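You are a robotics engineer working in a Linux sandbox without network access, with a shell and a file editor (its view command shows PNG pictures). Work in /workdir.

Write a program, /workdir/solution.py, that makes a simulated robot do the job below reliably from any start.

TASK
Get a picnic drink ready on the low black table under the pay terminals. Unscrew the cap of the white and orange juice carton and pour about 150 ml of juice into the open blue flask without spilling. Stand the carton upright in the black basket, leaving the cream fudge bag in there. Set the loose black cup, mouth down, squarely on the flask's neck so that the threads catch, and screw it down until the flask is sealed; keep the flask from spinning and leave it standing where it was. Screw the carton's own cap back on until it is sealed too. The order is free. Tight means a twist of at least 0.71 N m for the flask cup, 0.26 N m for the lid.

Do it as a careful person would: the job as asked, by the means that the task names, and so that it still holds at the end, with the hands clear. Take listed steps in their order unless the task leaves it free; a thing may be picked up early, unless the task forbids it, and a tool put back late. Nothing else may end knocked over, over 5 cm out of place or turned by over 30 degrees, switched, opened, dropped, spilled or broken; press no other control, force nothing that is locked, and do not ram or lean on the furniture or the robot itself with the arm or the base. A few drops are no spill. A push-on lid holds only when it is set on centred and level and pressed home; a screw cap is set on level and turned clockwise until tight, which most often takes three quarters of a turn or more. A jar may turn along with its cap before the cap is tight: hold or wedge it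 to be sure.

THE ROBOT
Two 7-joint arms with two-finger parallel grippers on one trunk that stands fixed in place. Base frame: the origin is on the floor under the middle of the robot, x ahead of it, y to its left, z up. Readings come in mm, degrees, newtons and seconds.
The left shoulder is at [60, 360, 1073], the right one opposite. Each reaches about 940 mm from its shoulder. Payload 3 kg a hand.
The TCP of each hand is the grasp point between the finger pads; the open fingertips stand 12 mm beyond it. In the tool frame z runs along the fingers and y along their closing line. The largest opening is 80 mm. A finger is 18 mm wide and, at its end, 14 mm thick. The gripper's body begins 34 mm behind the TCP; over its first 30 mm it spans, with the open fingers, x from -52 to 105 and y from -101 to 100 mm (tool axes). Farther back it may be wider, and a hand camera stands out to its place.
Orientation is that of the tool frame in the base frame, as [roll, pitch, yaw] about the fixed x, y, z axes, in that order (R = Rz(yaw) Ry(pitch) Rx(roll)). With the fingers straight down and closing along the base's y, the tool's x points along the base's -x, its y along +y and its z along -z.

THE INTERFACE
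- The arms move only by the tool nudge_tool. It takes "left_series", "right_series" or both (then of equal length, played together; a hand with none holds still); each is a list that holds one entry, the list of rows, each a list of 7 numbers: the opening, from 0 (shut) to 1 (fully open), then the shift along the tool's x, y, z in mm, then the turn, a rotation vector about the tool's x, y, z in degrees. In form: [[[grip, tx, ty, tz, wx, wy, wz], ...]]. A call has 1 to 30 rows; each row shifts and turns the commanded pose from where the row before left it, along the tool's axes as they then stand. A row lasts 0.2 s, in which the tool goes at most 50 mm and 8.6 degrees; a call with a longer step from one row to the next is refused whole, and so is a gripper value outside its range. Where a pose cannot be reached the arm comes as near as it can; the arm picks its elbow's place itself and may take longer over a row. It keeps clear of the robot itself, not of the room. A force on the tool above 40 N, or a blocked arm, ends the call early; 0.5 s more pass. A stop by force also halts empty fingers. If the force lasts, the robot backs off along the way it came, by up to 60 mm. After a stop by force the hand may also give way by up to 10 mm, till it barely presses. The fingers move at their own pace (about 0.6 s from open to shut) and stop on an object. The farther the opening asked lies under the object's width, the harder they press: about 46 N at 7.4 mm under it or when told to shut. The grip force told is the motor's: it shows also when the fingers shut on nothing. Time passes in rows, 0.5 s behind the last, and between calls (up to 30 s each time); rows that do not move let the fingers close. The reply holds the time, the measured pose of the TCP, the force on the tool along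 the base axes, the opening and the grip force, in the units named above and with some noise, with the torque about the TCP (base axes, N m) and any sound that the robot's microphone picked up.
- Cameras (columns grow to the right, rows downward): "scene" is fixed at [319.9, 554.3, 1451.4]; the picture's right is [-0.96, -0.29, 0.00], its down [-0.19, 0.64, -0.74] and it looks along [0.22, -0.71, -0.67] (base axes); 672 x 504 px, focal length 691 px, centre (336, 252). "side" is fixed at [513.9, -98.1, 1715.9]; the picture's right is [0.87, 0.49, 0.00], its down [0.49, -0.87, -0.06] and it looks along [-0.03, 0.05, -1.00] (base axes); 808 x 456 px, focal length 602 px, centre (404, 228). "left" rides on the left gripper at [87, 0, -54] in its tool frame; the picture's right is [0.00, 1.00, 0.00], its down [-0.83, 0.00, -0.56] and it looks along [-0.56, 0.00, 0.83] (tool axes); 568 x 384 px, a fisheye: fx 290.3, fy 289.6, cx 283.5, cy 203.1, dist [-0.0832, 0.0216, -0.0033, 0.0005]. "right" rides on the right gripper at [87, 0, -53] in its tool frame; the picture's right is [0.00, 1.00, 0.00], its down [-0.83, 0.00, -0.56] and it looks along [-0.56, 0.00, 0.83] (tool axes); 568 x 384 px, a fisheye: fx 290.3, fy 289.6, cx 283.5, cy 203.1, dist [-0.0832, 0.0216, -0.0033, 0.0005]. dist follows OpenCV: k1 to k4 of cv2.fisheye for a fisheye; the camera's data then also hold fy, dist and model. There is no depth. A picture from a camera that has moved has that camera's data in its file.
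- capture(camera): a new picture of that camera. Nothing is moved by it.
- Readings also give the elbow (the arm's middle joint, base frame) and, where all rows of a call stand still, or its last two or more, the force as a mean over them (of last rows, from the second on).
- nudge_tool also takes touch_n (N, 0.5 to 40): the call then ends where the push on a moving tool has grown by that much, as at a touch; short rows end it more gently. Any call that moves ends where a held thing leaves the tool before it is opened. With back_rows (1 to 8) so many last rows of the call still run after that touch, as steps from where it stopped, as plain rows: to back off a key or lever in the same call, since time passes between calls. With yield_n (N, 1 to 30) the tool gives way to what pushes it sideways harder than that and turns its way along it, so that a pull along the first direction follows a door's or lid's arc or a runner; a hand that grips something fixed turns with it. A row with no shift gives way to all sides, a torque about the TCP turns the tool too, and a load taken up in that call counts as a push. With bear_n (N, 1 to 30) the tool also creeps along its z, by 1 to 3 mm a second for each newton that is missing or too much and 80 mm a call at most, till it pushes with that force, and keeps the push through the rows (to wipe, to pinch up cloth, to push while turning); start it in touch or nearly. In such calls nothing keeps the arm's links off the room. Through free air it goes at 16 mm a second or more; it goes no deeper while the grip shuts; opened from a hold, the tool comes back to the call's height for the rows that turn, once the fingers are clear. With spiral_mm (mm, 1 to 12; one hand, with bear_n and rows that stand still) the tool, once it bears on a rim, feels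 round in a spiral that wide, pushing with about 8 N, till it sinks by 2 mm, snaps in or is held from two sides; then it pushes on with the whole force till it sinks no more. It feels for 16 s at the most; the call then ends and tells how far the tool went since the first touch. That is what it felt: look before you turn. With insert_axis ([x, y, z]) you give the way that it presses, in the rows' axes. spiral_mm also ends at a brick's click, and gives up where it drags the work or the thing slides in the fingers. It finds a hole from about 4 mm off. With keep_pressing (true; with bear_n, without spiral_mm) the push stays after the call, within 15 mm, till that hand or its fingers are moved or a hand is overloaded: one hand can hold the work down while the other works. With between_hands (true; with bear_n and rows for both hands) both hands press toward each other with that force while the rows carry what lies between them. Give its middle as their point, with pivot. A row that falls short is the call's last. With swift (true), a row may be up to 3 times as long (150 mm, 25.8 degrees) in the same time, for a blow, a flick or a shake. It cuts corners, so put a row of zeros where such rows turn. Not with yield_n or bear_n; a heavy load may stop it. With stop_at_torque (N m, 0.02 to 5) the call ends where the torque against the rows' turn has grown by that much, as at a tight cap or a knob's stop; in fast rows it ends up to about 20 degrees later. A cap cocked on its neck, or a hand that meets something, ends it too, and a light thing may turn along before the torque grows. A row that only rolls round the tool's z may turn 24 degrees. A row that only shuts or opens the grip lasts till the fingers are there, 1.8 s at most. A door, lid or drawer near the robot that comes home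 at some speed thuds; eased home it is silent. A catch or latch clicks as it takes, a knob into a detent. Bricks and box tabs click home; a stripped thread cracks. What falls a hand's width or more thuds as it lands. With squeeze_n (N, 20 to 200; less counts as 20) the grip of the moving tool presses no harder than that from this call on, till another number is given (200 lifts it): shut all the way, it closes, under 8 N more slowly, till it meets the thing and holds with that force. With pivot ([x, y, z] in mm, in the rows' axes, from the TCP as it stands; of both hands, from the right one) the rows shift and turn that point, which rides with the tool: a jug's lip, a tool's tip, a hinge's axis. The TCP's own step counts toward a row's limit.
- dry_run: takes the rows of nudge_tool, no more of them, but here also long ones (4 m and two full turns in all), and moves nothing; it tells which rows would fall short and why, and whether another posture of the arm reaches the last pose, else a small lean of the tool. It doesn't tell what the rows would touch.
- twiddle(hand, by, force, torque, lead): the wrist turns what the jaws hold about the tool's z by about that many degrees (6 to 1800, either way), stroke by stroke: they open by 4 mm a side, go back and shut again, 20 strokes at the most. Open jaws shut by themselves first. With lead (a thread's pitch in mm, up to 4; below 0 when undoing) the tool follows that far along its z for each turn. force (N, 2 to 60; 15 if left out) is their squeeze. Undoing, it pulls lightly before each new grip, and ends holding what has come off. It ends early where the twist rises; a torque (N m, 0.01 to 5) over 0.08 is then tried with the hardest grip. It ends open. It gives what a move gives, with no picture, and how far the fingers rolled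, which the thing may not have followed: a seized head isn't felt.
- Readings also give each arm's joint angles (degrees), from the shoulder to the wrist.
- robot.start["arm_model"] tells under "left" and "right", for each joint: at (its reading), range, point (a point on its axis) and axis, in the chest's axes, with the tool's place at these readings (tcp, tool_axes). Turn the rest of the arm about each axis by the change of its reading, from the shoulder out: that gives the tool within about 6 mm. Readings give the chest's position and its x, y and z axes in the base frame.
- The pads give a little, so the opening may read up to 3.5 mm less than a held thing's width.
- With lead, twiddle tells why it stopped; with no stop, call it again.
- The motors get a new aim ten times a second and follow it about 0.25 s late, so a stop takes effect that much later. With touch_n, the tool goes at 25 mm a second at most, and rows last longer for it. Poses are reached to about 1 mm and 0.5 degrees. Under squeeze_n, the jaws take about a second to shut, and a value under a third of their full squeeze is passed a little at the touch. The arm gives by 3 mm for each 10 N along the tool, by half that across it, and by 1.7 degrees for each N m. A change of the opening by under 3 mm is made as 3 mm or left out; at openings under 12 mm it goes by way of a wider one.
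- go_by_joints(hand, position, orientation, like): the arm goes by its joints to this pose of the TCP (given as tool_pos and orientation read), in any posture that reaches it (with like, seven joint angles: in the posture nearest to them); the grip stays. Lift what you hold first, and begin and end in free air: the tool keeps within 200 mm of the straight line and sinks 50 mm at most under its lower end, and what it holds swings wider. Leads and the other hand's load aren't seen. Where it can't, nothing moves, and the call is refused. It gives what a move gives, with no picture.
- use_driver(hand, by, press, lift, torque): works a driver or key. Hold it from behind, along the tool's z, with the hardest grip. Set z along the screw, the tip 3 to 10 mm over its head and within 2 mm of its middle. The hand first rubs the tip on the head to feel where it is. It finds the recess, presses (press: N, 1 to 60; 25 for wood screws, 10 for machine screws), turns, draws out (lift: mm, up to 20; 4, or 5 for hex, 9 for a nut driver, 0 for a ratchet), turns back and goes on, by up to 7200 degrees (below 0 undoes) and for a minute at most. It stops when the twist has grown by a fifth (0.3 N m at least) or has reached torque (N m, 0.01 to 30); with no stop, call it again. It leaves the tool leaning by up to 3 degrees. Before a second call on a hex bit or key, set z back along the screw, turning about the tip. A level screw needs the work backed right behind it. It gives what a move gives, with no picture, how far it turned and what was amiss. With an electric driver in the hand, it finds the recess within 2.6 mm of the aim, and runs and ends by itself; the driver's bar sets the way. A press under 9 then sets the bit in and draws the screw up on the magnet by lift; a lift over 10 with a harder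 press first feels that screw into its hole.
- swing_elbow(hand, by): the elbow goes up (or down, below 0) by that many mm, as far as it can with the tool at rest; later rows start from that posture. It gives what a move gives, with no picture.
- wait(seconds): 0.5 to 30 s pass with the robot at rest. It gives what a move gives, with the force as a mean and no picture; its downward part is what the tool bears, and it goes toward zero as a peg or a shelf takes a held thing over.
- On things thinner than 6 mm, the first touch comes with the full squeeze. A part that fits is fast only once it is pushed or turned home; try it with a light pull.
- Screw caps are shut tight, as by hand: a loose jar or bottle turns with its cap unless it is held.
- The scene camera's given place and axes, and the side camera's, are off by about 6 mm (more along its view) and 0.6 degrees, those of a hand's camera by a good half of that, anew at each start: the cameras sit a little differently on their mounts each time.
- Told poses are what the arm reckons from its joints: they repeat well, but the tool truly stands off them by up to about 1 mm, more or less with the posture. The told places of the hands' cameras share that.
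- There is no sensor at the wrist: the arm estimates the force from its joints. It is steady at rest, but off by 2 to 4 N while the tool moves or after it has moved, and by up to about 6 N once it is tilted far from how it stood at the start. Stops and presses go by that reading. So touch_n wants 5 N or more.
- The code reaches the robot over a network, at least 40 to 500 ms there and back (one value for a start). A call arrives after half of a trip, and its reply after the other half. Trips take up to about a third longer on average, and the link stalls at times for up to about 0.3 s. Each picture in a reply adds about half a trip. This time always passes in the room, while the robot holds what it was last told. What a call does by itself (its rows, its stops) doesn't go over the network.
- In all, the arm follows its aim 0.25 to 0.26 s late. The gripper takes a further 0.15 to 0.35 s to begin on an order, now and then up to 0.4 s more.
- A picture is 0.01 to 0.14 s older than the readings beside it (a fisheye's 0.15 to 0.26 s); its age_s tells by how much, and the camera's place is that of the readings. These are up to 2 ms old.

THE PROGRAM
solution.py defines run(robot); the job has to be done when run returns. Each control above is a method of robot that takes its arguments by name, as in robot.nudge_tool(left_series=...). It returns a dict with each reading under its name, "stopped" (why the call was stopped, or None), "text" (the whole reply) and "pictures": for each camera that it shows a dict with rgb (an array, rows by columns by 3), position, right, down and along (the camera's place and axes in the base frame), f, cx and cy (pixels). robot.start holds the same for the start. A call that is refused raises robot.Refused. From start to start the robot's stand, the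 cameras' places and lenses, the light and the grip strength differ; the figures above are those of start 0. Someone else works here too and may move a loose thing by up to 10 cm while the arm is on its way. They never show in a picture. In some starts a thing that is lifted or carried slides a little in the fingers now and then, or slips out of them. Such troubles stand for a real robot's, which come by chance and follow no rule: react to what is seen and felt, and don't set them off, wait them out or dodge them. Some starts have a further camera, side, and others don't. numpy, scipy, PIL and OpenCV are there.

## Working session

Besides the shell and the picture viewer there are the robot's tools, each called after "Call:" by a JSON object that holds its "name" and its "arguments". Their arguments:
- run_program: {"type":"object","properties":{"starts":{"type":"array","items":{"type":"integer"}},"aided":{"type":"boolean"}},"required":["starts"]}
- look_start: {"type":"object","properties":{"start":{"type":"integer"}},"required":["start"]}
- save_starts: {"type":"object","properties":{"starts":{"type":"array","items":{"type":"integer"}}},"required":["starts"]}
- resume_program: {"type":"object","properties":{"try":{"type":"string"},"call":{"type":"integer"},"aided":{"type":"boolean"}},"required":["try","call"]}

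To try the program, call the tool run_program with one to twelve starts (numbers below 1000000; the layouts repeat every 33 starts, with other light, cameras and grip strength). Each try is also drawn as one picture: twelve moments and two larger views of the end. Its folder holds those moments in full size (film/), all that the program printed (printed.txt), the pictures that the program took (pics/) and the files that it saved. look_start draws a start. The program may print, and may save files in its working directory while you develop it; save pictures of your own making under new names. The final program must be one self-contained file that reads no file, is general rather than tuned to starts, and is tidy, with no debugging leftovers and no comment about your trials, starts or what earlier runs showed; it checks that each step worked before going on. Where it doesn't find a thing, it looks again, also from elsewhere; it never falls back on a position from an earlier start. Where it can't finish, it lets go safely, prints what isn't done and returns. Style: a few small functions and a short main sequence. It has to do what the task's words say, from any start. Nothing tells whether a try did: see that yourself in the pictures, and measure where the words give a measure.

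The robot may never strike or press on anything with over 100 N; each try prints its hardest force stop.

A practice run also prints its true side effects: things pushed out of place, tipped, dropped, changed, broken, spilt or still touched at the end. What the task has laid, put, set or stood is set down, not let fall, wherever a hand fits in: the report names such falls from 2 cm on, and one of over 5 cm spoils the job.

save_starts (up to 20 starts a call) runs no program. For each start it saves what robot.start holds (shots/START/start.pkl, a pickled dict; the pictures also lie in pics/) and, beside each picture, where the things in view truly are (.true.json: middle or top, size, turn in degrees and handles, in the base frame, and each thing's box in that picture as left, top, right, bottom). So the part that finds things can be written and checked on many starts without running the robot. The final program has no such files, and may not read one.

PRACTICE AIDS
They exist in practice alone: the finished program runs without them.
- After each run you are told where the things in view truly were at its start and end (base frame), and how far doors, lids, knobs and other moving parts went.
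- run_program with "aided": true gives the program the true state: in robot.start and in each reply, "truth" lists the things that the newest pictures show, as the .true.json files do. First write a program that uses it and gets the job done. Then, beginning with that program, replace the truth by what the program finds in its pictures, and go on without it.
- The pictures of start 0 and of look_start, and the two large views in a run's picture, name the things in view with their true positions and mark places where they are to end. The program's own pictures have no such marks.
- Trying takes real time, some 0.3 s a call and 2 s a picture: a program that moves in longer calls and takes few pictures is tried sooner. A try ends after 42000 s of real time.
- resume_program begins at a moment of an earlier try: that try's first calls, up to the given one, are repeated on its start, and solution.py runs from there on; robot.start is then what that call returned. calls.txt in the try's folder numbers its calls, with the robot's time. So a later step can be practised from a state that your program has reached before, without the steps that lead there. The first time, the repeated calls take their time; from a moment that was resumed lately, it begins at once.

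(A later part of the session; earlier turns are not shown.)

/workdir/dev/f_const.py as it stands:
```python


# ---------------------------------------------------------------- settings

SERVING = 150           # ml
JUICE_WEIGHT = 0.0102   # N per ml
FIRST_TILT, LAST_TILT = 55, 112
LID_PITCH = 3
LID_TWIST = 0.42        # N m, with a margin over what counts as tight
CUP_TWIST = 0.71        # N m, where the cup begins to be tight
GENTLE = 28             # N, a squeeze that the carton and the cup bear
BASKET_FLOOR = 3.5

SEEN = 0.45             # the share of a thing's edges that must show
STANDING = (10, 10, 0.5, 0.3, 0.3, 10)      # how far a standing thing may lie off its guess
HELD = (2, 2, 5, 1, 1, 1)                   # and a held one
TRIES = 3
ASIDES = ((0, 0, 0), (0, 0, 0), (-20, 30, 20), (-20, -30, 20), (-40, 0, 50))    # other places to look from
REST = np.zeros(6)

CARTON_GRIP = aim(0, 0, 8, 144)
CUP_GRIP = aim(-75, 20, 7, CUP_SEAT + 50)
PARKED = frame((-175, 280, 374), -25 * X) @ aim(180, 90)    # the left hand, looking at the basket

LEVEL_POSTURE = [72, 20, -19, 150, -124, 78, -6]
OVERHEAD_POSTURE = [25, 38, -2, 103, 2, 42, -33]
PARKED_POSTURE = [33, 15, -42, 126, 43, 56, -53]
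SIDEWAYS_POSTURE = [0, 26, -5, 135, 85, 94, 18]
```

```bash
cd /workdir && ls && ls dev && cat dev/build.sh && wc -l dev/f_*.py solution.py
```

```text
dev
pics
runs
shots
solution.py
start0
build.sh
bundle.pkl
bundle.py
c1.py
data.py
draw.py
draw2.py
ds.py
e1.py
e2.py
e3.py
e4.py
e5.py
e6.py
e7.py
e8.py
e9.py
e9_solution.py
ev.py
ev2.py
f_bot.py
f_const.py
f_job.py
f_vis.py
final.py
geo.py
j1.py
k1.py
kin.py
lib.py
m1.png
m2.png
m3.png
m4.png
m5.py
mk.sh
mock.py
mont.py
o1.txt
o2.txt
pm.py
pourfit.py
poursim.py
s1.py
s10.py
s2.py
s3.py
s4.py
s5.py
s6.py
s7.py
s8.py
s9.py
shapes.py
sim.py
summ.py
t1.py
t2.py
t3.py
t4.py
t5.py
t6.py
v1.py
v2.py
v3.py
v4.py
v5.py
v6.py
v7.py
v8.py
vis.py
#!/bin/bash
cd /workdir/dev; python3 - "$@" <<'P'
import sys
v=open('f_vis.py').read(); mark='\n\n# ---------------------------------------------------------------- shapes'
a,b=v.split(mark); s=a+open('f_const.py').read()+mark+b+open('f_bot.py').read()+open('f_job.py').read()
open('final.py','w').write(s)
open('../solution.py','w').write(s+''.join('\n\n'+open(f).read() for f in sys.argv[1:]))
P
  203 dev/f_bot.py
   28 dev/f_const.py
  346 dev/f_job.py
  302 dev/f_vis.py
  879 solution.py
 1758 total
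```

```bash
cd /workdir && cat dev/f_vis.py dev/f_const.py
```

```text
"""Pour juice from a carton into a flask, close both, and stand the carton in a basket.

Things are found by fitting their outlines to the pictures of the two hand cameras.
Lengths are in mm, angles in degrees, and a pose is a 4 x 4 matrix in the base frame.
A thing's own frame lies in the middle of its foot, with z up.
"""
import itertools

import cv2
import numpy as np
from numpy.linalg import inv, norm
from scipy.spatial.transform import Rotation

X, Y, Z = np.eye(3)

LID_SEAT = 225          # of the shut lid, over the carton's foot
CUP_SEAT = 202          # of the loose cup on the neck, over the flask's foot


# ---------------------------------------------------------------- poses

def frame(place=(0, 0, 0), turn=(0, 0, 0)):
    """A pose from a place and a rotation vector."""
    T = np.eye(4)
    T[:3, :3] = Rotation.from_rotvec(np.array(turn, float), degrees=True).as_matrix()
    T[:3, 3] = place
    return T


def unframe(T):
    return np.r_[T[:3, 3], Rotation.from_matrix(T[:3, :3]).as_rotvec(degrees=True)]


def carry(T, points):
    return points @ T[:3, :3].T + T[:3, 3]


def heading(direction):
    return np.degrees(np.arctan2(direction[1], direction[0]))


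def grid(*axes):
    return np.array(list(itertools.product(*axes)), float)


def box(half, step):
    """A grid of shifts, so far to either side along each axis."""
    return grid(*(step * np.arange(-round(h / step), round(h / step) + 1) for h in half))


def around(T, half, step, turns=(0,)):
    return [frame(shift) @ T @ frame(turn=angle * Z) for shift in box(half, step) for angle in turns]


def aim(azimuth, dip, back=0, up=0, left=0, roll=0):
    """A tool pose that points this way with the camera on top, placed so far from the origin."""
    level = frame(turn=180 * (X + Z) / np.sqrt(2))
    return frame(turn=azimuth * Z) @ frame((-back, left, up), dip * Y) @ level @ frame(turn=roll * Z)


# ---------------------------------------------------------------- shapes
# A shape takes the eye's place in the thing's frame and lists the edges seen from there as
# (points, colour channel, sign, faintest step). Edges run clockwise round what they bound;
# the sign is 1 where the inside is higher in that channel, -1 where lower, 0 for either.

def edge(corners, count):
    """So many points along a polyline, each with a second one just ahead of it."""
    corners = np.asarray(corners, float)
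    ends = np.r_[0, np.cumsum(norm(np.diff(corners, axis=0), axis=1))]
    at = (np.arange(count)[:, None] + [0.5, 0.6]) * ends[-1] / count
    return np.stack([np.interp(at, ends, c) for c in corners.T], axis=-1)


def arc(radius, z, start=0, end=-360):
    angle = np.radians(np.linspace(start, end, 49))
    return np.c_[radius * np.cos(angle), radius * np.sin(angle), np.full(49, z)]


def outline(cloud, eye, count):
    """The outline of a convex body."""
    rays = cloud - eye
    axis = rays.mean(0) / norm(rays.mean(0))
    right = np.cross(axis, [0.3, 0.5, 0.8])
    flat = rays @ np.c_[right, np.cross(axis, right)] / np.maximum(rays @ axis, 1)[:, None]
    hull = cv2.convexHull(flat.astype(np.float32), returnPoints=False)[:, 0]
    return edge(cloud[np.r_[hull, hull[0]]], count)


def sleeve(radius, low, high, eye):
    """The borders of the near half of an upright tube: left, top, right and foot."""
    half = np.degrees(np.arccos(radius / max(norm(eye[:2]), radius + 1)))
    top = arc(radius, high, heading(eye) - half, heading(eye) + half)
    foot = top[::-1] + (low - high) * Z
    return [foot[-1], top[0]], top, [top[-1], foot[0]], foot


def placed(shape, T):
    return lambda eye: [(carry(T, points), *rest) for points, *rest in shape(carry(inv(T), eye))]


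LID_BODY = np.r_[arc(13.3, 0), arc(13.3, 7.8), arc(11.9, 10.8)]
CUP_BODY = np.r_[arc(37.3, 0), arc(33.8, 60.4), arc(29.7, 65.3)]
CARTON_BODY = grid((-35, 35), np.linspace(-35, 35, 8), np.linspace(0, 222, 24))


def lid_shape(eye):
    return [(outline(LID_BODY, eye, 60), 'yellow', 1, 8)]


def cup_shape(eye):
    return [(outline(CUP_BODY, eye, 120), 'light', 0, 3)]


def carton_shape(eye):
    """The orange top with the flap that faces the eye, and the white body's two sides."""
    top = np.r_[grid((-32.3, 32.3), (-32.4, 32.4), [221.2]), grid((-35.5, 35.5), (-29.7, 29.7), [220.1])]
    if abs(eye[0]) > 40:
        top = np.r_[top, [[35 * np.sign(eye[0]), 0, 188.8]]]
    posts = grid((-31.6, 31.6), (-33.3, 33.3), [0])
    leftward = np.cross(posts - eye, eye)[:, 2] / norm((posts - eye)[:, :2], axis=1)
    return [(outline(top, eye, 120), 'orange', 1, 9),
            (edge(posts[leftward.argmax()] + np.outer([150, 200], Z), 16), 'light', 1, 8),
            (edge(posts[leftward.argmin()] + np.outer([200, 150], Z), 16), 'light', 1, 8)]


def capped_shape(eye):
    return carton_shape(eye) + placed(lid_shape, frame(LID_SEAT * Z))(eye)


def spout_shape(eye):
    """The open carton from above."""
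    facing = heading(eye)
    return carton_shape(eye) + [(edge(arc(15.9, 223, facing + 109, facing - 109), 40), 'orange', -1, 8),
                                (edge(arc(10.9, 233.3, facing + 237, facing + 123), 16), 'orange', -1, 8),
                                (edge(arc(9, 233.3), 36), 'light', -1, 4)]


def body_shape(eye):
    """The flask below its neck."""
    left, _, right, foot = sleeve(37.7, 13, 182, eye)
    return [(edge(border, count), 'blue', 1, 5) for border, count in ((left, 36), (right, 36), (foot, 24))]


def flask_shape(eye):
    neck = sleeve(27.1, 205, 255.6, eye)[:3]
    return body_shape(eye) + [(edge(border, 24), 'blue', 1, 5) for border in neck]


def cupped_shape(eye):
    return body_shape(eye) + placed(cup_shape, frame(CUP_SEAT * Z))(eye)


def basket_shape(eye):
    """The outer and the inner edge of the rim."""
    def rim(radius):
        corners = [arc(radius, 83, -90 * k, -90 * k - 90) + [98.6 * a, 36.1 * b, 0]
                   for k, (a, b) in enumerate(((1, -1), (-1, -1), (-1, 1), (1, 1)))]
        return edge(np.concatenate(corners + corners[:1])[:-48], 120)
    return [(rim(32.2), 'light', 0, 2), (rim(22.6), 'light', -1, 2)]


def finger_shape(opening):
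    """The edges of a hand's own fingers, in the tool's frame."""
    lines = (([(8.3, 9.2, 9), (8.3, 9.2, -5)], -1, 14), ([(8.3, 14.8, 9), (8.3, 14.8, -5)], 1, 14),
             ([(8.3, 9.5, 10.3), (8.3, 13.5, 10.3)], 1, 4), ([(8.3, 1, 10.3), (8.3, 8, 10.3)], 0, 7),
             ([(8.3, 16.7, -6.3), (8.3, 26.6, -21)], 1, 16), ([(7.3, 8.6, -5), (-8.7, 8.4, -5)], -1, 14))
    edges = [(edge(((np.array(ends) + opening / 2 * Y) * [1, side, 1])[::side], count), 'light', sign, 4)
             for side in (1, -1) for ends, sign, count in lines]
    return lambda eye: edges


# ---------------------------------------------------------------- pictures

class View:
    """A hand camera's picture, with the camera's pose and a few colour channels."""

    def __init__(self, picture, mend=np.eye(4)):
        told = np.eye(4)
        told[:3] = np.c_[picture['right'], picture['down'], picture['along'], picture['position']]
        self.pose = told @ mend
        self.dist = picture['dist']
        self.focal = np.array([picture['f'], picture['fy']])
        self.centre = np.array([picture['cx'], picture['cy']])
        r, g, b = cv2.split(cv2.GaussianBlur(picture['rgb'].astype(np.float32), (0, 0), 0.7))
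        rows, cols = np.indices(r.shape)
        clear = np.hypot(cols - self.centre[0], rows - self.centre[1]) < r.shape[1] / 2 - 6
        self.channel = dict(light=60 * np.log(r + g + b + 30), blue=b - (r + g) / 2, orange=r - g, yellow=g - b,
                            clear=np.pad(clear[4:-4, 4:-4], 4).astype(np.float32))

    def project(self, points):
        p, k = carry(inv(self.pose), points), self.dist
        off = np.hypot(p[..., 0], p[..., 1]) + 1e-9
        angle = np.arctan2(off, p[..., 2])
        a = np.minimum(angle, 1.4) ** 2
        scale = angle * (1 + a * (k[0] + a * (k[1] + a * (k[2] + a * k[3])))) / off
        return p[..., :2] * scale[..., None] * self.focal + self.centre

    def trace(self, edges):
        """Where edge points fall in the picture, and their outward normals there."""
        px = self.project(edges)
        way = px[..., 1, :] - px[..., 0, :]
        return px[..., 0, :], way[..., ::-1] * [1, -1] / (norm(way, axis=-1, keepdims=True) + 1e-12)

    def sample(self, channel, px, blur=0):
        image = cv2.GaussianBlur(self.channel[channel], (0, 0), blur) if blur else self.channel[channel]
        flat = px.reshape(len(px), -1, 2).astype(np.float32)
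        return cv2.remap(image, flat, None, cv2.INTER_LINEAR, borderMode=cv2.BORDER_REPLICATE).reshape(px.shape[:-1])

    def hide(self, cloud):
        """Leave out the part of the picture that a convex body covers."""
        cv2.fillConvexPoly(self.channel['clear'], cv2.convexHull(self.project(cloud).astype(np.int32)), 0)

    def edges(self, shape, T):
        return placed(shape, T)(self.pose[:3, 3])


def search(views, shape, T, shifts, blur):
    """The best of these shifts of a shape's pose: its score and the pose."""
    shifts = shifts @ T[:3, :3].T
    total, count, whole = 0, 0, 0
    for view in views:
        for points, channel, sign, faint in view.edges(shape, T):
            px, normal = view.trace(points[::3] + shifts[:, None, None])
            along = normal[..., ::-1] * [1, -1]
            around = px[:, :, None] + blur * np.stack([-normal, normal, -along, along], axis=2)
            inner, outer, behind, ahead = view.sample(channel, around, blur / 2).transpose(2, 0, 1)
            step = (sign * (inner - outer) if sign else abs(inner - outer)) - abs(ahead - behind)
            clear = view.sample('clear', px)
            total += (np.tanh(step / (3 * faint)) * clear).sum(1)
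            count += clear.sum(1)
            whole += px.shape[1]
    score = total / (count + 0.2 * whole)
    return score.max(), frame(shifts[score.argmax()]) @ T


def match(view, points, channel, sign, faint, reach):
    """The picture's edge next to each point: where it is, its normal and how distinct it is."""
    px, normal = view.trace(points)
    out = np.arange(-reach - 1, reach + 1.1, 0.5)
    values = view.sample(channel, px[:, None] + normal[:, None] * out[:, None])
    steps = values[:, :-2] - values[:, 2:]
    steps = np.maximum(sign * steps, 0) if sign else abs(steps)
    before, here, after = steps[:, :-2], steps[:, 1:-1], steps[:, 2:]
    merit = (here >= before) * (here >= after) * np.sqrt(here) / (1 + (out[2:-2] / reach) ** 2)
    best = np.arange(len(px)), merit.argmax(1)
    a, b, c = before[best], here[best], after[best]
    offset = out[2:-2][best[1]] + 0.25 * np.clip((a - c) / np.minimum(a - 2 * b + c, -1e-6), -1, 1)
    clear = view.sample('clear', px) > 0.5
    return px + normal * offset[:, None], normal, clear * (merit[best] > 0) * b ** 2 / (b ** 2 + faint ** 2), clear


def fit(views, shape, guess, spread):
    """Fit a pose that lies about spread (shift, turn) from the guess: its support and the pose.

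    The support is the share of the edges in sight that the pictures bear out."""
    def pose(x):
        return guess @ frame(*np.split(x * spread, 2))

    x = np.zeros(6)
    for reach in (6, 4, 3, 2, 2):
        pieces = [(view, piece) for view in views for piece in view.edges(shape, pose(x))]
        target, normal, weight, clear = map(np.concatenate, zip(*(match(v, *piece, reach) for v, piece in pieces)))

        def misses(dx):
            change = pose(x + dx) @ inv(pose(x))
            px = np.concatenate([view.project(carry(change, piece[0][:, 0])) for view, piece in pieces])
            return ((px - target) * normal).sum(1)

        dx = np.zeros(6)
        miss = misses(dx)
        slope = np.stack([(misses(1e-3 * d) - miss) / 1e-3 for d in np.eye(6)], axis=1)
        for width in np.geomspace(reach, reach / 3, 6):
            w = weight / (1 + ((miss + slope @ dx) / width) ** 2) ** 2 / 3
            dx = -np.linalg.solve(slope.T * w @ slope + np.eye(6), slope.T * w @ miss + x)
        x = x + dx
    found = (weight > 0.4) & (abs(miss + slope @ dx) < 1.2)
    return found.sum() / max(clear.sum(), 0.25 * len(clear) / len(views)), pose(x)


def locate(views, shape, guesses, extent, step, spread):
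    """Search so far around each guess, from coarse to fine: the best support and its pose."""
    def pixels(T, length):
        return max(length * v.focal[0] / norm(v.edges(shape, T)[0][0][:, 0].mean(0) - v.pose[:3, 3]) for v in views)

    def scan(T, half, step):
        return search(views, shape, T, box(half, step), np.clip(0.6 * pixels(T, step), 1.5, 12))

    def refine(T, step):
        while pixels(T, step) > 3.5:
            T, step = scan(T, np.minimum(extent, step), step / 3)[1], step / 3
        return fit(views, shape, T, spread)

    ranked = sorted((scan(T, extent, step) for T in guesses), key=lambda found: -found[0])
    return max((refine(T, step) for _, T in ranked[:4]), key=lambda found: found[0])


def calibrate(picture, tool, opening):
    """How a hand's camera sits off its told pose, from where it sees its own fingers."""
    view = View(picture)
    fingers = placed(finger_shape(opening), inv(view.pose) @ tool)
    support, pose = locate([view], fingers, [view.pose], (10, 10, 10), 2, (4, 4, 4, 0.35, 0.35, 0.35))
    return support, inv(pose) @ view.pose


# ---------------------------------------------------------------- settings

SERVING = 150           # ml
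JUICE_WEIGHT = 0.0102   # N per ml
FIRST_TILT, LAST_TILT = 55, 112
LID_PITCH = 3
LID_TWIST = 0.42        # N m, with a margin over what counts as tight
CUP_TWIST = 0.71        # N m, where the cup begins to be tight
GENTLE = 28             # N, a squeeze that the carton and the cup bear
BASKET_FLOOR = 3.5

SEEN = 0.45             # the share of a thing's edges that must show
STANDING = (10, 10, 0.5, 0.3, 0.3, 10)      # how far a standing thing may lie off its guess
HELD = (2, 2, 5, 1, 1, 1)                   # and a held one
TRIES = 3
ASIDES = ((0, 0, 0), (0, 0, 0), (-20, 30, 20), (-20, -30, 20), (-40, 0, 50))    # other places to look from
REST = np.zeros(6)

CARTON_GRIP = aim(0, 0, 8, 144)
CUP_GRIP = aim(-75, 20, 7, CUP_SEAT + 50)
PARKED = frame((-175, 280, 374), -25 * X) @ aim(180, 90)    # the left hand, looking at the basket

LEVEL_POSTURE = [72, 20, -19, 150, -124, 78, -6]
OVERHEAD_POSTURE = [25, 38, -2, 103, 2, 42, -33]
PARKED_POSTURE = [33, 15, -42, 126, 43, 56, -53]
SIDEWAYS_POSTURE = [0, 26, -5, 135, 85, 94, 18]
```

```bash
cd /workdir && cat dev/f_bot.py
```

```text
# ---------------------------------------------------------------- things

class Thing:
    """Something upright: how it looks, how big it is and where it last stood."""

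    def __init__(self, name, shape, height, width=None, body=None, turns=(), spread=STANDING):
        self.name, self.shape, self.height, self.width = name, shape, height, width
        self.body, self.turns, self.spread, self.pose = body, turns, spread, None

    def stand(self, T):
        """Take on a pose, set upright under the top. A round thing has no turn."""
        turn = heading(T[:3, 0]) if self.turns else 0
        self.pose = frame(carry(T, self.height * Z) - self.height * Z, turn * Z)

    def station(self, T):
        """A pose given from the thing's foot, square with the side that faces the robot."""
        return frame(self.pose[:3, 3], ((heading(self.pose[:3, 0]) + 45) % 90 - 45) * Z) @ T

    def spot(self, view, shape):
        """Find the thing where it was, or as far off as someone may have moved it: how far it is off."""
        near = locate([view], shape, [self.pose], (12, 12, 0), 3, self.spread)
        wide = locate([view], shape, around(self.pose, (80, 80, 0), 80, (0, *self.turns)), (40, 40, 0), 4, self.spread)
        support, T = near if near[0] > wide[0] - 0.12 else wide
        if support < SEEN:
            return np.inf
        before = self.pose[:3, 3]
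        self.stand(T)
        return norm(self.pose[:3, 3] - before)


class Gauge:
    """How much juice has run out, judged from the weight that the hand loses.

    Weights compare only while the arm rests, so a model fills the gaps: the juice above the lip
    runs out at a rate that goes with its square. Many fillings and rates are tried side by side."""

    def __init__(self, time, tilt):
        self.filling, self.ease = grid(np.arange(100, 900, 2), np.geomspace(0.7e-3, 2.3e-3, 13)).T
        self.misfit = 8 * np.log(self.ease / 1.27e-3) ** 2
        self.left, self.time, self.tilt, self.weights = self.filling, time, tilt, []

    @staticmethod
    def kept(tilt):
        """The millilitres that stay below the lip at this tilt."""
        return 14.2 * np.clip(22 + np.linspace(14, 229, 100) / np.tan(np.radians(tilt)), 0, 66).mean()

    def left_at(self, time):
        above = np.maximum(self.left - self.kept(self.tilt), 0)
        return self.left - above + above / (1 + self.ease * above * (time - self.time))

    def tip(self, time, tilt):
        self.left, self.time, self.tilt, self.weights = self.left_at(time), time, tilt, []

    def weigh(self, time, force):
        self.weights.append((force / JUICE_WEIGHT, self.left_at(time)))
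        if len(self.weights) > 1:
            (read_before, left_before), (read, left) = self.weights[-2:]
            scatter = 1.4 + 0.05 * (left_before - left)
            miss = (read - read_before - (left_before - left)) / scatter
            self.misfit += 2.5 * np.log1p(miss ** 2 / 4) + np.log(scatter)

    def poured(self, time):
        return np.average(self.filling - self.left_at(time), weights=np.exp(self.misfit.min() - self.misfit))

    def safe_tilt(self, time):
        """The steepest tilt at which the fullest likely carton still pours gently."""
        fullest = self.left_at(time)[self.misfit < self.misfit.min() + 2].max()
        return next((t for t in np.arange(FIRST_TILT, LAST_TILT, 0.1) if self.kept(t) < fullest - 110), LAST_TILT)


# ---------------------------------------------------------------- arms

class Trouble(Exception):
    """A step cannot be finished."""


class Slipped(Trouble):
    """A thing is not between the fingers where it should be."""


class Arm:
    """An arm with its camera and what it holds. Both arms share the newest readings."""

    def __init__(self, robot, side, readings):
        self.robot, self.side, self.readings = robot, side, readings
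        self.opening, self.load, self.grasp = self['grip_width'], None, None
        support, mend = calibrate(readings['pictures'][side], self.pose, self.opening)
        self.mend = mend if support > SEEN else np.eye(4)

    def __getitem__(self, name):
        return np.array(self.readings[f'{self.side}_{name}'])

    @property
    def pose(self):
        return frame(self['tool_pos'], Rotation.from_euler('xyz', self['orientation'], degrees=True).as_rotvec(True))

    @property
    def time(self):
        return self.readings['time_s']

    @property
    def tilt(self):
        """How far the hand leans from having its camera on top."""
        return np.degrees(np.arccos(np.clip(self.pose[2, 0], -1, 1)))

    @property
    def top(self):
        """The top of the held thing, in the tool's frame."""
        return carry(self.grasp, self.load.height * Z)

    def call(self, control, **arguments):
        """Work a control and keep its readings: why it was stopped, if it was."""
        reply = getattr(self.robot, control)(**arguments)
        self.readings.update(reply)
        stop = reply.get('stopped') or ''
        if self.load and ('left the tool' in stop or self['grip_width'] < self.load.width - 8):
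            name, self.load = self.load.name, None
            raise Slipped(f'the {name} slipped out of the fingers')
        return stop

    def play(self, rows, **options):
        """Play rows of shifts and turns. Only the options may end them early."""
        rows = [[float(value) for value in (self.opening / 80, *row)] for row in rows]
        for first in range(0, len(rows), 30):
            stop = self.call('nudge_tool', **{f'{self.side}_series': [rows[first:first + 30]]}, **options)
            if stop and not options:
                raise Trouble(f'the {self.side} hand was {stop}')
            if stop:
                return

    def rows(self, poses, pace=35):
        """Rows that lead through these poses in straight lines."""
        way = [self.pose]
        for goal in poses:
            start, step = way[-1], unframe(inv(way[-1]) @ goal)
            count = int(max(norm(step[:3]) / pace, norm(step[3:]) / 7)) + 1
            way += [start @ frame(*np.split(step * k / count, 2)) for k in range(1, count + 1)]
        return [unframe(inv(a) @ b) for a, b in zip(way, way[1:])]

    def move(self, *poses, pace=35):
        self.play(self.rows(poses, pace) + [REST])

    def reach(self, *poses, pace=15):
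        """Move, and make sure that the last pose is reached."""
        for way in (poses, poses[-1:]):
            self.move(*way, pace=pace)
            miss = unframe(inv(self.pose) @ poses[-1])
            if norm(miss[:3]) < 2.5 and norm(miss[3:]) < 2.5:
                return
        raise Trouble(f'the {self.side} hand cannot reach its place')

    def jump(self, T, posture):
        angles = Rotation.from_matrix(T[:3, :3]).as_euler('xyz', degrees=True)
        stop = self.call('go_by_joints', hand=self.side, position=T[:3, 3].tolist(), orientation=angles.tolist(),
                         like=posture)
        if stop:
            raise Trouble(f'the {self.side} arm was {stop}')

    def back_off(self, length):
        self.move(self.pose @ frame(-length * Z), pace=20)

    def grip(self, opening, **options):
        self.opening = opening
        self.play([REST], **options)

    def hold(self, thing, squeeze=200):
        self.grip(0, squeeze_n=squeeze)
        if abs(self['grip_width'] - thing.width) > 5:
            raise Slipped(f'the fingers did not close on the {thing.name}')
        self.load, self.grasp = thing, inv(self.pose) @ thing.pose

    def release(self):
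        if self.load:
            self.load.stand(self.pose @ self.grasp)
        self.load = None
        self.grip(80)

    def bring(self, T):
        """The tool pose, turned like T, that has the held thing's top at T."""
        return T @ frame(-self.top)

    def lower(self, T):
        """Sink to this pose and a little further, until a touch: how high over it the hand rests."""
        self.play(self.rows([frame(-7 * Z) @ T], pace=1.8), touch_n=6)
        return self.pose[2, 3] - T[2, 3]

    def look(self):
        """A new picture. The held thing is found in it again, in case it has slid."""
        self.call('capture', camera=self.side)
        view = View(self.readings['pictures'][self.side], self.mend)
        if self.load:
            support, T = locate([view], self.load.shape, [self.pose @ self.grasp], (3, 3, 21), 3, HELD)
            if support > SEEN:
                self.grasp = frame(carry(inv(self.pose) @ T, self.load.height * Z) - self.top) @ self.grasp
        return view

    def mask(self, view):
        """Leave the held thing out of a picture."""
        if self.load:
            view.hide(carry(self.pose @ self.grasp, self.load.body))
        return view
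```

```bash
cd /workdir && cat dev/f_job.py
```

```text
# ---------------------------------------------------------------- shared moves

class Job:
    """The two arms and the things on the table."""

    def __init__(self, robot):
        readings = dict(robot.start)
        self.left, self.right = Arm(robot, 'left', readings), Arm(robot, 'right', readings)
        self.carton = Thing('carton', carton_shape, 233, 66, CARTON_BODY, (-30, 30), (10, 10, 3, 0.4, 0.4, 10))
        self.lid = Thing('lid', lid_shape, 11, 26, LID_BODY)
        self.flask = Thing('flask', flask_shape, 253, 73)
        self.cup = Thing('cup', cup_shape, 66, 72, CUP_BODY)
        self.basket = Thing('basket', basket_shape, 83, turns=(-18, -9, 9, 18))


def home_in(arm, thing, shape, far, near):
    """Look at a thing from afar and from near by until both looks agree: the last view."""
    for aside in ASIDES:
        outlook = thing.station(frame(aside) @ far)
        arm.move(outlook)
        if thing.spot(arm.mask(arm.look()), shape) > 15:
            continue
        arm.move(thing.station(near))
        view = arm.mask(arm.look())
        if thing.spot(view, shape) < 6:
            return view
        arm.move(outlook)
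    raise Trouble(f'the {thing.name} is not to be seen')


def take(job, arm, grasp, height=0):
    """Grasp a thing and lift it so high; once more if it is missed, or slips out and stays behind."""
    for _ in range(TRIES):
        try:
            grasp(job)
            arm.move(frame(height * Z) @ arm.pose, pace=20)
            return
        except Slipped as slip:
            print(f'Once more: {slip}.')
            arm.release()
            arm.back_off(50)
    raise Trouble('it keeps slipping out of the fingers')


def put_back(arm):
    """Set down what a hand still holds where it belongs, let go and draw back."""
    if arm.load:
        home = arm.load.pose @ inv(arm.grasp)
        if norm((home - arm.pose)[:3, 3]) > 10:
            shift = (arm.pose - home)[:3, 3]
            arm.move(frame(shift) @ home, frame(max(shift[2], 20) * Z) @ home)
            arm.lower(home)
    arm.release()
    arm.back_off(60)


# ---------------------------------------------------------------- the carton

def survey(job):
    """Find the things from above. The flask's foot tells the table's height."""
    for aside in ASIDES[1:]:
        job.left.move(frame(aside) @ frame((420, 280, 1000)) @ aim(180, 90))
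        job.right.move(frame(aside) @ frame((400, -220, 1000)) @ aim(180, 90))
        views = [job.left.look(), job.right.look()]
        found = {job.flask: locate(views, flask_shape, around(frame((600, 0, 600)), (150, 300, 150), 150),
                                   (75, 75, 75), 37, (10, 10, 10, 0.3, 0.3, 1))}
        table = frame((600, 0, found[job.flask][1][2, 3]))
        for thing, guesses, extent, step in (
                (job.carton, around(table, (160, 320, 0), 160, range(0, 180, 30)), (80, 80, 0), 13),
                (job.cup, around(table, (200, 400, 0), 100), (50, 50, 0), 5),
                (job.basket, around(table, (0, 0, 0), 1, range(0, 180, 9)), (250, 350, 0), 11)):
            found[thing] = locate(views, thing.shape, guesses, extent, step, STANDING)
        missing = [thing.name for thing, (support, _) in found.items() if support < SEEN]
        if not missing:
            for thing, (_, T) in found.items():
                thing.stand(T)
            return job.right.jump(frame((470, -80, 900)) @ aim(0, 0), LEVEL_POSTURE)
    raise Trouble('not to be seen: ' + ', '.join(missing))


def grasp_carton(job):
    """The right hand holds the carton from the side, coming down steeply to keep its arm free."""
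    right, carton = job.right, job.carton
    if right.load:
        return
    home_in(right, carton, carton_shape, aim(0, 0, 85, 292), aim(0, 0, 58, 207))
    right.reach(carton.station(aim(0, 0, 30, 175)), carton.station(CARTON_GRIP))
    right.hold(carton, GENTLE)
    right.look()
    carton.stand(right.pose @ right.grasp)
    for thing in (job.flask, job.cup, job.basket):
        thing.pose[2, 3] = carton.pose[2, 3]


def sight_top(job, shape):
    """Bring the left hand over the top of the held carton."""
    far, near = aim(120, 90, up=322), aim(120, 90, up=280)
    job.left.jump(job.carton.station(far), OVERHEAD_POSTURE)
    home_in(job.left, job.carton, shape, far, near)


def unscrew_lid(job):
    left, lid = job.left, job.lid
    left.grip(38)
    sight_top(job, capped_shape)
    lid.pose = job.carton.station(frame(LID_SEAT * Z))
    left.reach(lid.station(aim(120, 90, up=12)))
    left.hold(lid)
    for _ in range(TRIES):
        if 'come off' in left.call('twiddle', hand='left', by=-450, force=30, lead=-LID_PITCH):
            return
    raise Trouble('the lid does not come off')


def open_carton(job):
    take(job, job.right, grasp_carton)
    take(job, job.left, unscrew_lid, 100)
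    job.left.jump(job.basket.station(PARKED), PARKED_POSTURE)
    job.left.look()


def tilted(job, tilt, short=9):
    """The tool pose that has the spout just over the flask's mouth, so far short of its middle."""
    over = np.interp(tilt, (0, 55, 65, 90, 120), (109, 56, 54, 40.5, 30))
    aside = short + np.interp(tilt, (0, 65), (136, 0))
    return job.right.bring(job.flask.station(aim(-10, 0, 0, job.flask.height + over, aside, tilt)))


def meter_out(job):
    """Tip the carton in steps, weighing between them, and tip it back in time: the millilitres poured."""
    right, delay, slid = job.right, 0, False
    gauge = Gauge(right.time, right.tilt)
    while gauge.poured(right.time + 2 * delay + 1.5) < SERVING and len(gauge.weights) < 15:
        steeper = gauge.safe_tilt(right.time)
        slack = len(gauge.weights) > 1 and steeper > gauge.tilt + 1 and gauge.poured(right.time) < SERVING - 25
        if slid or slack:
            tilt, slid = steeper if slack else gauge.tilt, False
            right.move(*(tilted(job, t) for t in [*np.arange(gauge.tilt + 4, tilt, 4), tilt]))
            gauge.tip(right.time - 0.55, right.tilt)
        else:
            before, top = right.time, right.top
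            right.call('wait', seconds=0.5)
            gauge.weigh(right.time - 0.25, right['mean force'][2])
            delay = right.time - before - 1
            right.look()
            slid = norm(right.top - top) > 3
    totals = np.array([gauge.poured(right.time + delay + 0.35 + 0.2 * rests) for rests in range(20)])
    rests = abs(totals - SERVING).argmin()
    right.move(*[right.pose] * rests, *(tilted(job, t, 5) for t in np.linspace(gauge.tilt, 0, 25)[1:]))
    return totals[rests]


def pour(job):
    right = job.right
    take(job, right, grasp_carton, 130)
    right.look()
    beside = aim(-10, 0, 50, job.flask.height + 109, 150)
    home_in(right, job.flask, flask_shape, right.bring(beside @ frame(-45 * Z)), right.bring(beside))
    right.move(*(tilted(job, tilt) for tilt in range(0, FIRST_TILT + 1, 5)))
    poured = meter_out(job)
    right.move(right.bring(job.flask.station(beside)))
    right.look()
    if poured < SERVING - 20:
        raise Trouble(f'only {poured:.0f} ml came out')


def free_place(basket, view):
    """A pose in the basket that is clear of the fudge bag, the one bright thing in there."""
    points = grid(np.arange(-100, 101, 4), np.arange(-32, 33, 4), np.arange(40, 81, 5))
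    px = view.project(carry(basket.pose, points))
    light = view.sample('light', px)
    bright = (light > np.percentile(light, 25) + 85) & (view.sample('clear', px) > 0.5)
    if bright.sum() > 100:
        bag = np.median(points[bright, 0])
        place = carry(basket.pose, np.clip(bag - np.copysign(90, bag), -55, 55) * X)
        return frame(place - basket.pose[:3, 3]) @ basket.station(np.eye(4))


def stand_carton(job):
    left, right, carton = job.left, job.right, job.carton
    for aside in ASIDES[1:]:
        view = home_in(left, job.basket, basket_shape, PARKED, frame(aside) @ frame((40, -60, -50)) @ PARKED)
        place = free_place(job.basket, right.mask(view))
        left.move(job.basket.station(PARKED))
        if place is None:
            continue
        waiting, standing = right.pose, place @ aim(4, 0, up=carton.height + BASKET_FLOOR)
        right.reach(right.bring(frame(115 * Z) @ standing), pace=30)
        right.look()
        if right.lower(right.bring(standing)) < 6:
            return right.release()
        right.move(right.bring(frame(115 * Z) @ standing), waiting)
    raise Trouble('there is no free place in the basket')


def seat_lid(job):
    """Set the lid on the spout; if it rests on the rim, feel round until it sinks."""
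    left = job.left
    sight_top(job, spout_shape)
    for gap in (8, 3):
        left.move(left.bring(job.carton.station(aim(120, 90, up=job.carton.height + job.lid.height + gap))))
        left.look()
    left.play([REST] * 8, bear_n=6)
    if (left.pose @ left.grasp)[2, 3] - job.carton.pose[2, 3] > LID_SEAT + 5:
        left.play([REST] * 5, bear_n=8, spiral_mm=3)


def lid_is_down(job):
    view = job.right.look()
    shut = job.right.pose @ job.right.grasp @ frame(LID_SEAT * Z)
    support, T = locate([view], lid_shape, [shut], (3, 3, 6), 1.5, (1, 1, 3, 0.3, 0.3, 1))
    return support > SEEN and T[2, 3] < shut[2, 3] + 1.3


def close_carton(job):
    left, right, carton = job.left, job.right, job.carton
    right.reach(carton.station(CARTON_GRIP))
    right.hold(carton, GENTLE)
    for _ in range(TRIES):
        seat_lid(job)
        left.load = None
        tight = any('torque' in left.call('twiddle', hand='left', by=540, force=20, torque=LID_TWIST, lead=LID_PITCH)
                    for _ in range(2))
        left.grip(42)
        left.back_off(90)
        if tight and lid_is_down(job):
            right.release()
            right.move(frame(15 * Z) @ right.pose @ frame(-60 * Z), pace=20)
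            return left.jump(job.basket.station(PARKED), PARKED_POSTURE)
        take(job, left, unscrew_lid, 90)
    raise Trouble('the lid does not go tight')


# ---------------------------------------------------------------- the flask

def grasp_cup(job):
    right, cup = job.right, job.cup
    home_in(right, cup, cup_shape, aim(-30, 22, 83, 178), aim(-30, 22, 56, 77))
    right.reach(cup.station(aim(-30, 22, 7, 47)))
    right.hold(cup, GENTLE)


def set_cup(job):
    right, flask = job.right, job.flask

    def over_seat(up, back=0):
        return right.bring(flask.station(aim(-30, 22, back, CUP_SEAT + job.cup.height + up)))

    take(job, right, grasp_cup, 190)
    for _ in range(TRIES):
        home_in(right, flask, flask_shape, aim(-30, 22, 145, 250), aim(-30, 22, 120, 234))
        for up, back in ((70, 95), (63, 0)):
            right.move(over_seat(up, back), pace=25)
            right.look()
        right.reach(over_seat(58))
        if right.lower(over_seat(0)) < 6:
            right.release()
            return right.back_off(70)
        right.move(over_seat(63), over_seat(70, 110), pace=20)
    raise Trouble('the cup does not go over the neck')


def screw_row(angle, sink):
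    """The row that turns the left hand clockwise about the cup's axis and lets it sink."""
    return unframe(inv(CUP_GRIP) @ frame(-sink * Z, -angle * Z) @ CUP_GRIP)


def turn_cup(job):
    """Screw the cup down stroke by stroke, creeping once it resists, until it is home: the angle turned."""
    left, right = job.left, job.right
    idle, turned, resisted = [], 0, 0

    def twist():
        return (left['moment'][2] - right['moment'][2]) / 2

    def swept():
        return heading(start[:3, 2]) - heading(left.pose[:3, 2])

    while turned < 720:
        start = job.flask.station(frame(-min(turned / 90, 4) * Z) @ CUP_GRIP)
        left.reach(start)
        left.hold(job.cup)
        idle.append(twist())
        if not resisted:
            left.play([screw_row(3.6, 0.4)] * 3 + [screw_row(3.6, 0.04)] * 9, stop_at_torque=0.55)
        for _ in range(int((43 - swept()) / 2.5)):
            left.play([screw_row(2.5, 0.03)])
            resisted += 2.5 * (twist() - np.mean(idle) > CUP_TWIST)
            if resisted > 32 or twist() - np.mean(idle) > 2 * CUP_TWIST:
                return turned + swept()
        turned += swept()
        left.release()
    raise Trouble('the threads do not catch')


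def seal_flask(job):
    left, right, flask = job.left, job.right, job.flask
    home_in(right, flask, cupped_shape, aim(-5, 0, 100, 184), aim(-5, 0, 75, 99))
    right.reach(flask.station(aim(-5, 0, 7, 99)), pace=10)
    right.hold(flask)
    far = aim(-90, 20, 170, 334)
    left.grip(80)
    left.jump(flask.station(far), SIDEWAYS_POSTURE)
    home_in(left, flask, cupped_shape, far, CUP_GRIP @ frame(-60 * Z))
    job.cup.pose = flask.station(frame(CUP_SEAT * Z))
    if turn_cup(job) < 200:
        raise Trouble('the cup jams on its thread')
    left.release()
    left.back_off(90)
    right.release()
    right.move(right.pose @ frame(-75 * Z), right.pose @ frame((100, 0, -105)), pace=20)


# ---------------------------------------------------------------- the job

STEPS = ((survey, 'find the things'),
         (open_carton, "unscrew the carton's lid"),
         (pour, 'pour the juice'),
         (stand_carton, 'stand the carton in the basket'),
         (close_carton, 'screw the lid back on'),
         (set_cup, 'set the cup on the flask'),
         (seal_flask, 'screw the cup down'))


def let_go(job, robot):
    for arm in (job.right, job.left):
        if arm.load is job.lid:
            job.lid.pose = job.carton.station(frame(LID_SEAT * Z))
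        try:
            put_back(arm)
        except (Trouble, robot.Refused) as why:
            print(f'The {arm.side} hand is not clear: {why}')


def run(robot):
    job = Job(robot)
    for done, (step, _) in enumerate(STEPS):
        try:
            step(job)
        except (Trouble, robot.Refused) as why:
            let_go(job, robot)
            print(f'Stopped: {why}. Not done:', '; '.join(name for _, name in STEPS[done:]))
            return
    print('Done: the juice is in the flask, the carton is in the basket, and both are sealed.')
```

```bash
cd /workdir && cat dev/mock.py
```

```text
import sys, numpy as np
import final as S
from final import *
class Refused(Exception): pass
def veq(t,sl=1): return np.clip(22+sl*(np.linspace(0,215,60)+14)/np.tan(np.radians(max(t,1))),0,66).mean()*14.19
class Mock:
    Refused=Refused
    def __init__(m,V,trip,k,n,sl,rng):
        m.T={'left':frame((529,158,1105))@aim(180,90),'right':frame((444,-196,1040))@aim(180,90)}; m.w={'left':80,'right':80}; m.t=0; m.trip=trip; m.V=m.V0=V; m.k=k; m.n=n; m.sl=sl; m.rng=rng; m.plan=[(0,0)]; m.bias=0; m.flow=0; m.qmax=0; m.calls=0; m.mf=0; m.tw=0; m.turn=0; m.open=False
        m.start=m.reply()
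    def run(m,T):
        v=[]
        for i in range(max(1,round(T/.05))):
            tilt=np.interp(m.t-.25,*zip(*m.plan[-40:])); q=m.k*(max(0,m.V-veq(tilt,m.sl))/62)**m.n if tilt>50 and m.open else 0; m.V-=q*.05; m.t+=.05; v.append(m.V); m.flow+=.05*(q>.5); m.qmax=max(m.qmax,q)
        return np.mean(v)
    def net(m,f=1): m.run(f*m.trip/2*(1+m.rng.exponential(.25))+(m.rng.random()<.03)*.3)
    def reply(m,stop=None,f=1):
        r=dict(time_s=m.t,stopped=stop,pictures=dict(left=None,right=None)); m.calls+=1
        for h in m.T:
            r.update({h+'_tool_pos':m.T[h][:3,3].tolist(),h+'_orientation':Rotation.from_matrix(m.T[h][:3,:3]).as_euler('xyz',degrees=True).tolist(),h+'_grip_width':m.w[h],h+'_moment':[0,0,m.tw*(1 if h=='left' else -1)],h+'_mean force':[0,0,m.mf]})
        m.net(f); return r
    def nudge_tool(m,left_series=None,right_series=None,**o):
        h='left' if left_series else 'right'; rows=(left_series or right_series)[0]; assert 1<=len(rows)<=30; m.net(); stop=None
        m.plan.append((m.t,m.plan[-1][1])); t=m.t
        for r in rows:
            assert 0<=r[0]<=1 and norm(r[1:4])<=50 and norm(r[4:])<=8.6,r
            a=heading(m.T[h][:3,2]); m.T[h]=m.T[h]@frame(r[1:4],r[4:]); t+=.2
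            if h=='right': m.plan.append((t,np.degrees(np.arccos(np.clip(m.T[h][2,0],-1,1)))))
            z=m.T[h][2,3]
            if r[0]>0: m.w[h]=r[0]*80; m.tw=0
            elif m.w[h]>75 or (h=='left' and m.w[h] in(38,42)): m.w[h]=(26 if m.T[h][2,2]<-.9 else 72) if h=='left' else 66 if 690<z<720 else 72
            elif h=='left' and m.w[h]==72:
                m.turn+=a-heading(m.T[h][:3,2]); m.tw=np.interp(m.turn,(330,338,360,365),(0,.9,1,3))
                if m.tw>o.get('stop_at_torque',9): stop='torque'; break
        m.run(t-m.t+.5); m.bias=m.rng.normal(0,50); return m.reply(stop)
    def go_by_joints(m,hand,position,orientation,like):
        m.T[hand]=frame(position,Rotation.from_euler('xyz',orientation,degrees=True).as_rotvec(True)); m.run(3); return m.reply()
    def capture(m,camera): m.net(); return m.reply(f=2)
    def wait(m,seconds): m.net(); m.run(.5); m.mf=(-m.run(seconds)+m.bias+m.rng.normal(0,1))*.0102; return m.reply()
    def twiddle(m,hand,by,**k): m.open=by<0; m.w[hand]=26 if by<0 else 41; return m.reply('it has come off' if by<0 else 'rose to the torque')
class V:
    def __init__(s,*a): pass
    def hide(s,c): pass
    def project(s,p): return p
    def sample(s,c,p): return np.ones(len(p)) if c=='clear' else 100.*(p[:,1]<-50)
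S.View=V; S.calibrate=lambda *a:(1,np.eye(4))
P={S.flask_shape:frame((619,-195,556)),S.carton_shape:frame((570,80,556)),S.cup_shape:frame((517,-150,556)),S.basket_shape:frame((693,6,556),76*Z)}
S.locate=lambda views,shape,g,*a:(.9 if len(g)==1 else .8,g[0] if len(g)==1 else P.get(shape,g[0]))
if __name__=='__main__':
    import io, contextlib
    rng=np.random.default_rng(0); m=Mock(400,.2,4.9,2,1,rng); S.run(m); print(m.V0-m.V,m.calls,m.t,m.turn)
    for label,kr,n,sl in(('nominal',.15,2,1),('k wide',.4,2,1),('n1.5',.15,1.5,1),('n2.5',.15,2.5,1),('slope.85',.15,2,.85),('slope1.15',.15,2,1.15)):
      for trip in(.05,.5):
        o=[]
        for i in range(12):
            m=Mock(rng.uniform(250,750),trip,4.9*np.exp(rng.normal(0,kr)),n,sl,rng)
            with contextlib.redirect_stdout(io.StringIO()) as f: S.run(m)
            if not f.getvalue().startswith('Done'): print(f.getvalue())
            o.append((m.V0-m.V,m.flow,m.qmax))
        o=np.array(o); print(label,trip,'poured %.0f sd %.1f [%.0f %.0f]'%(o[:,0].mean(),o[:,0].std(),o[:,0].min(),o[:,0].max()),'flow %.1f max %.1f'%(o[:,1].mean(),o[:,1].max()),'qmax %.0f %.0f'%(o[:,2].mean(),o[:,2].max()),flush=True)
```

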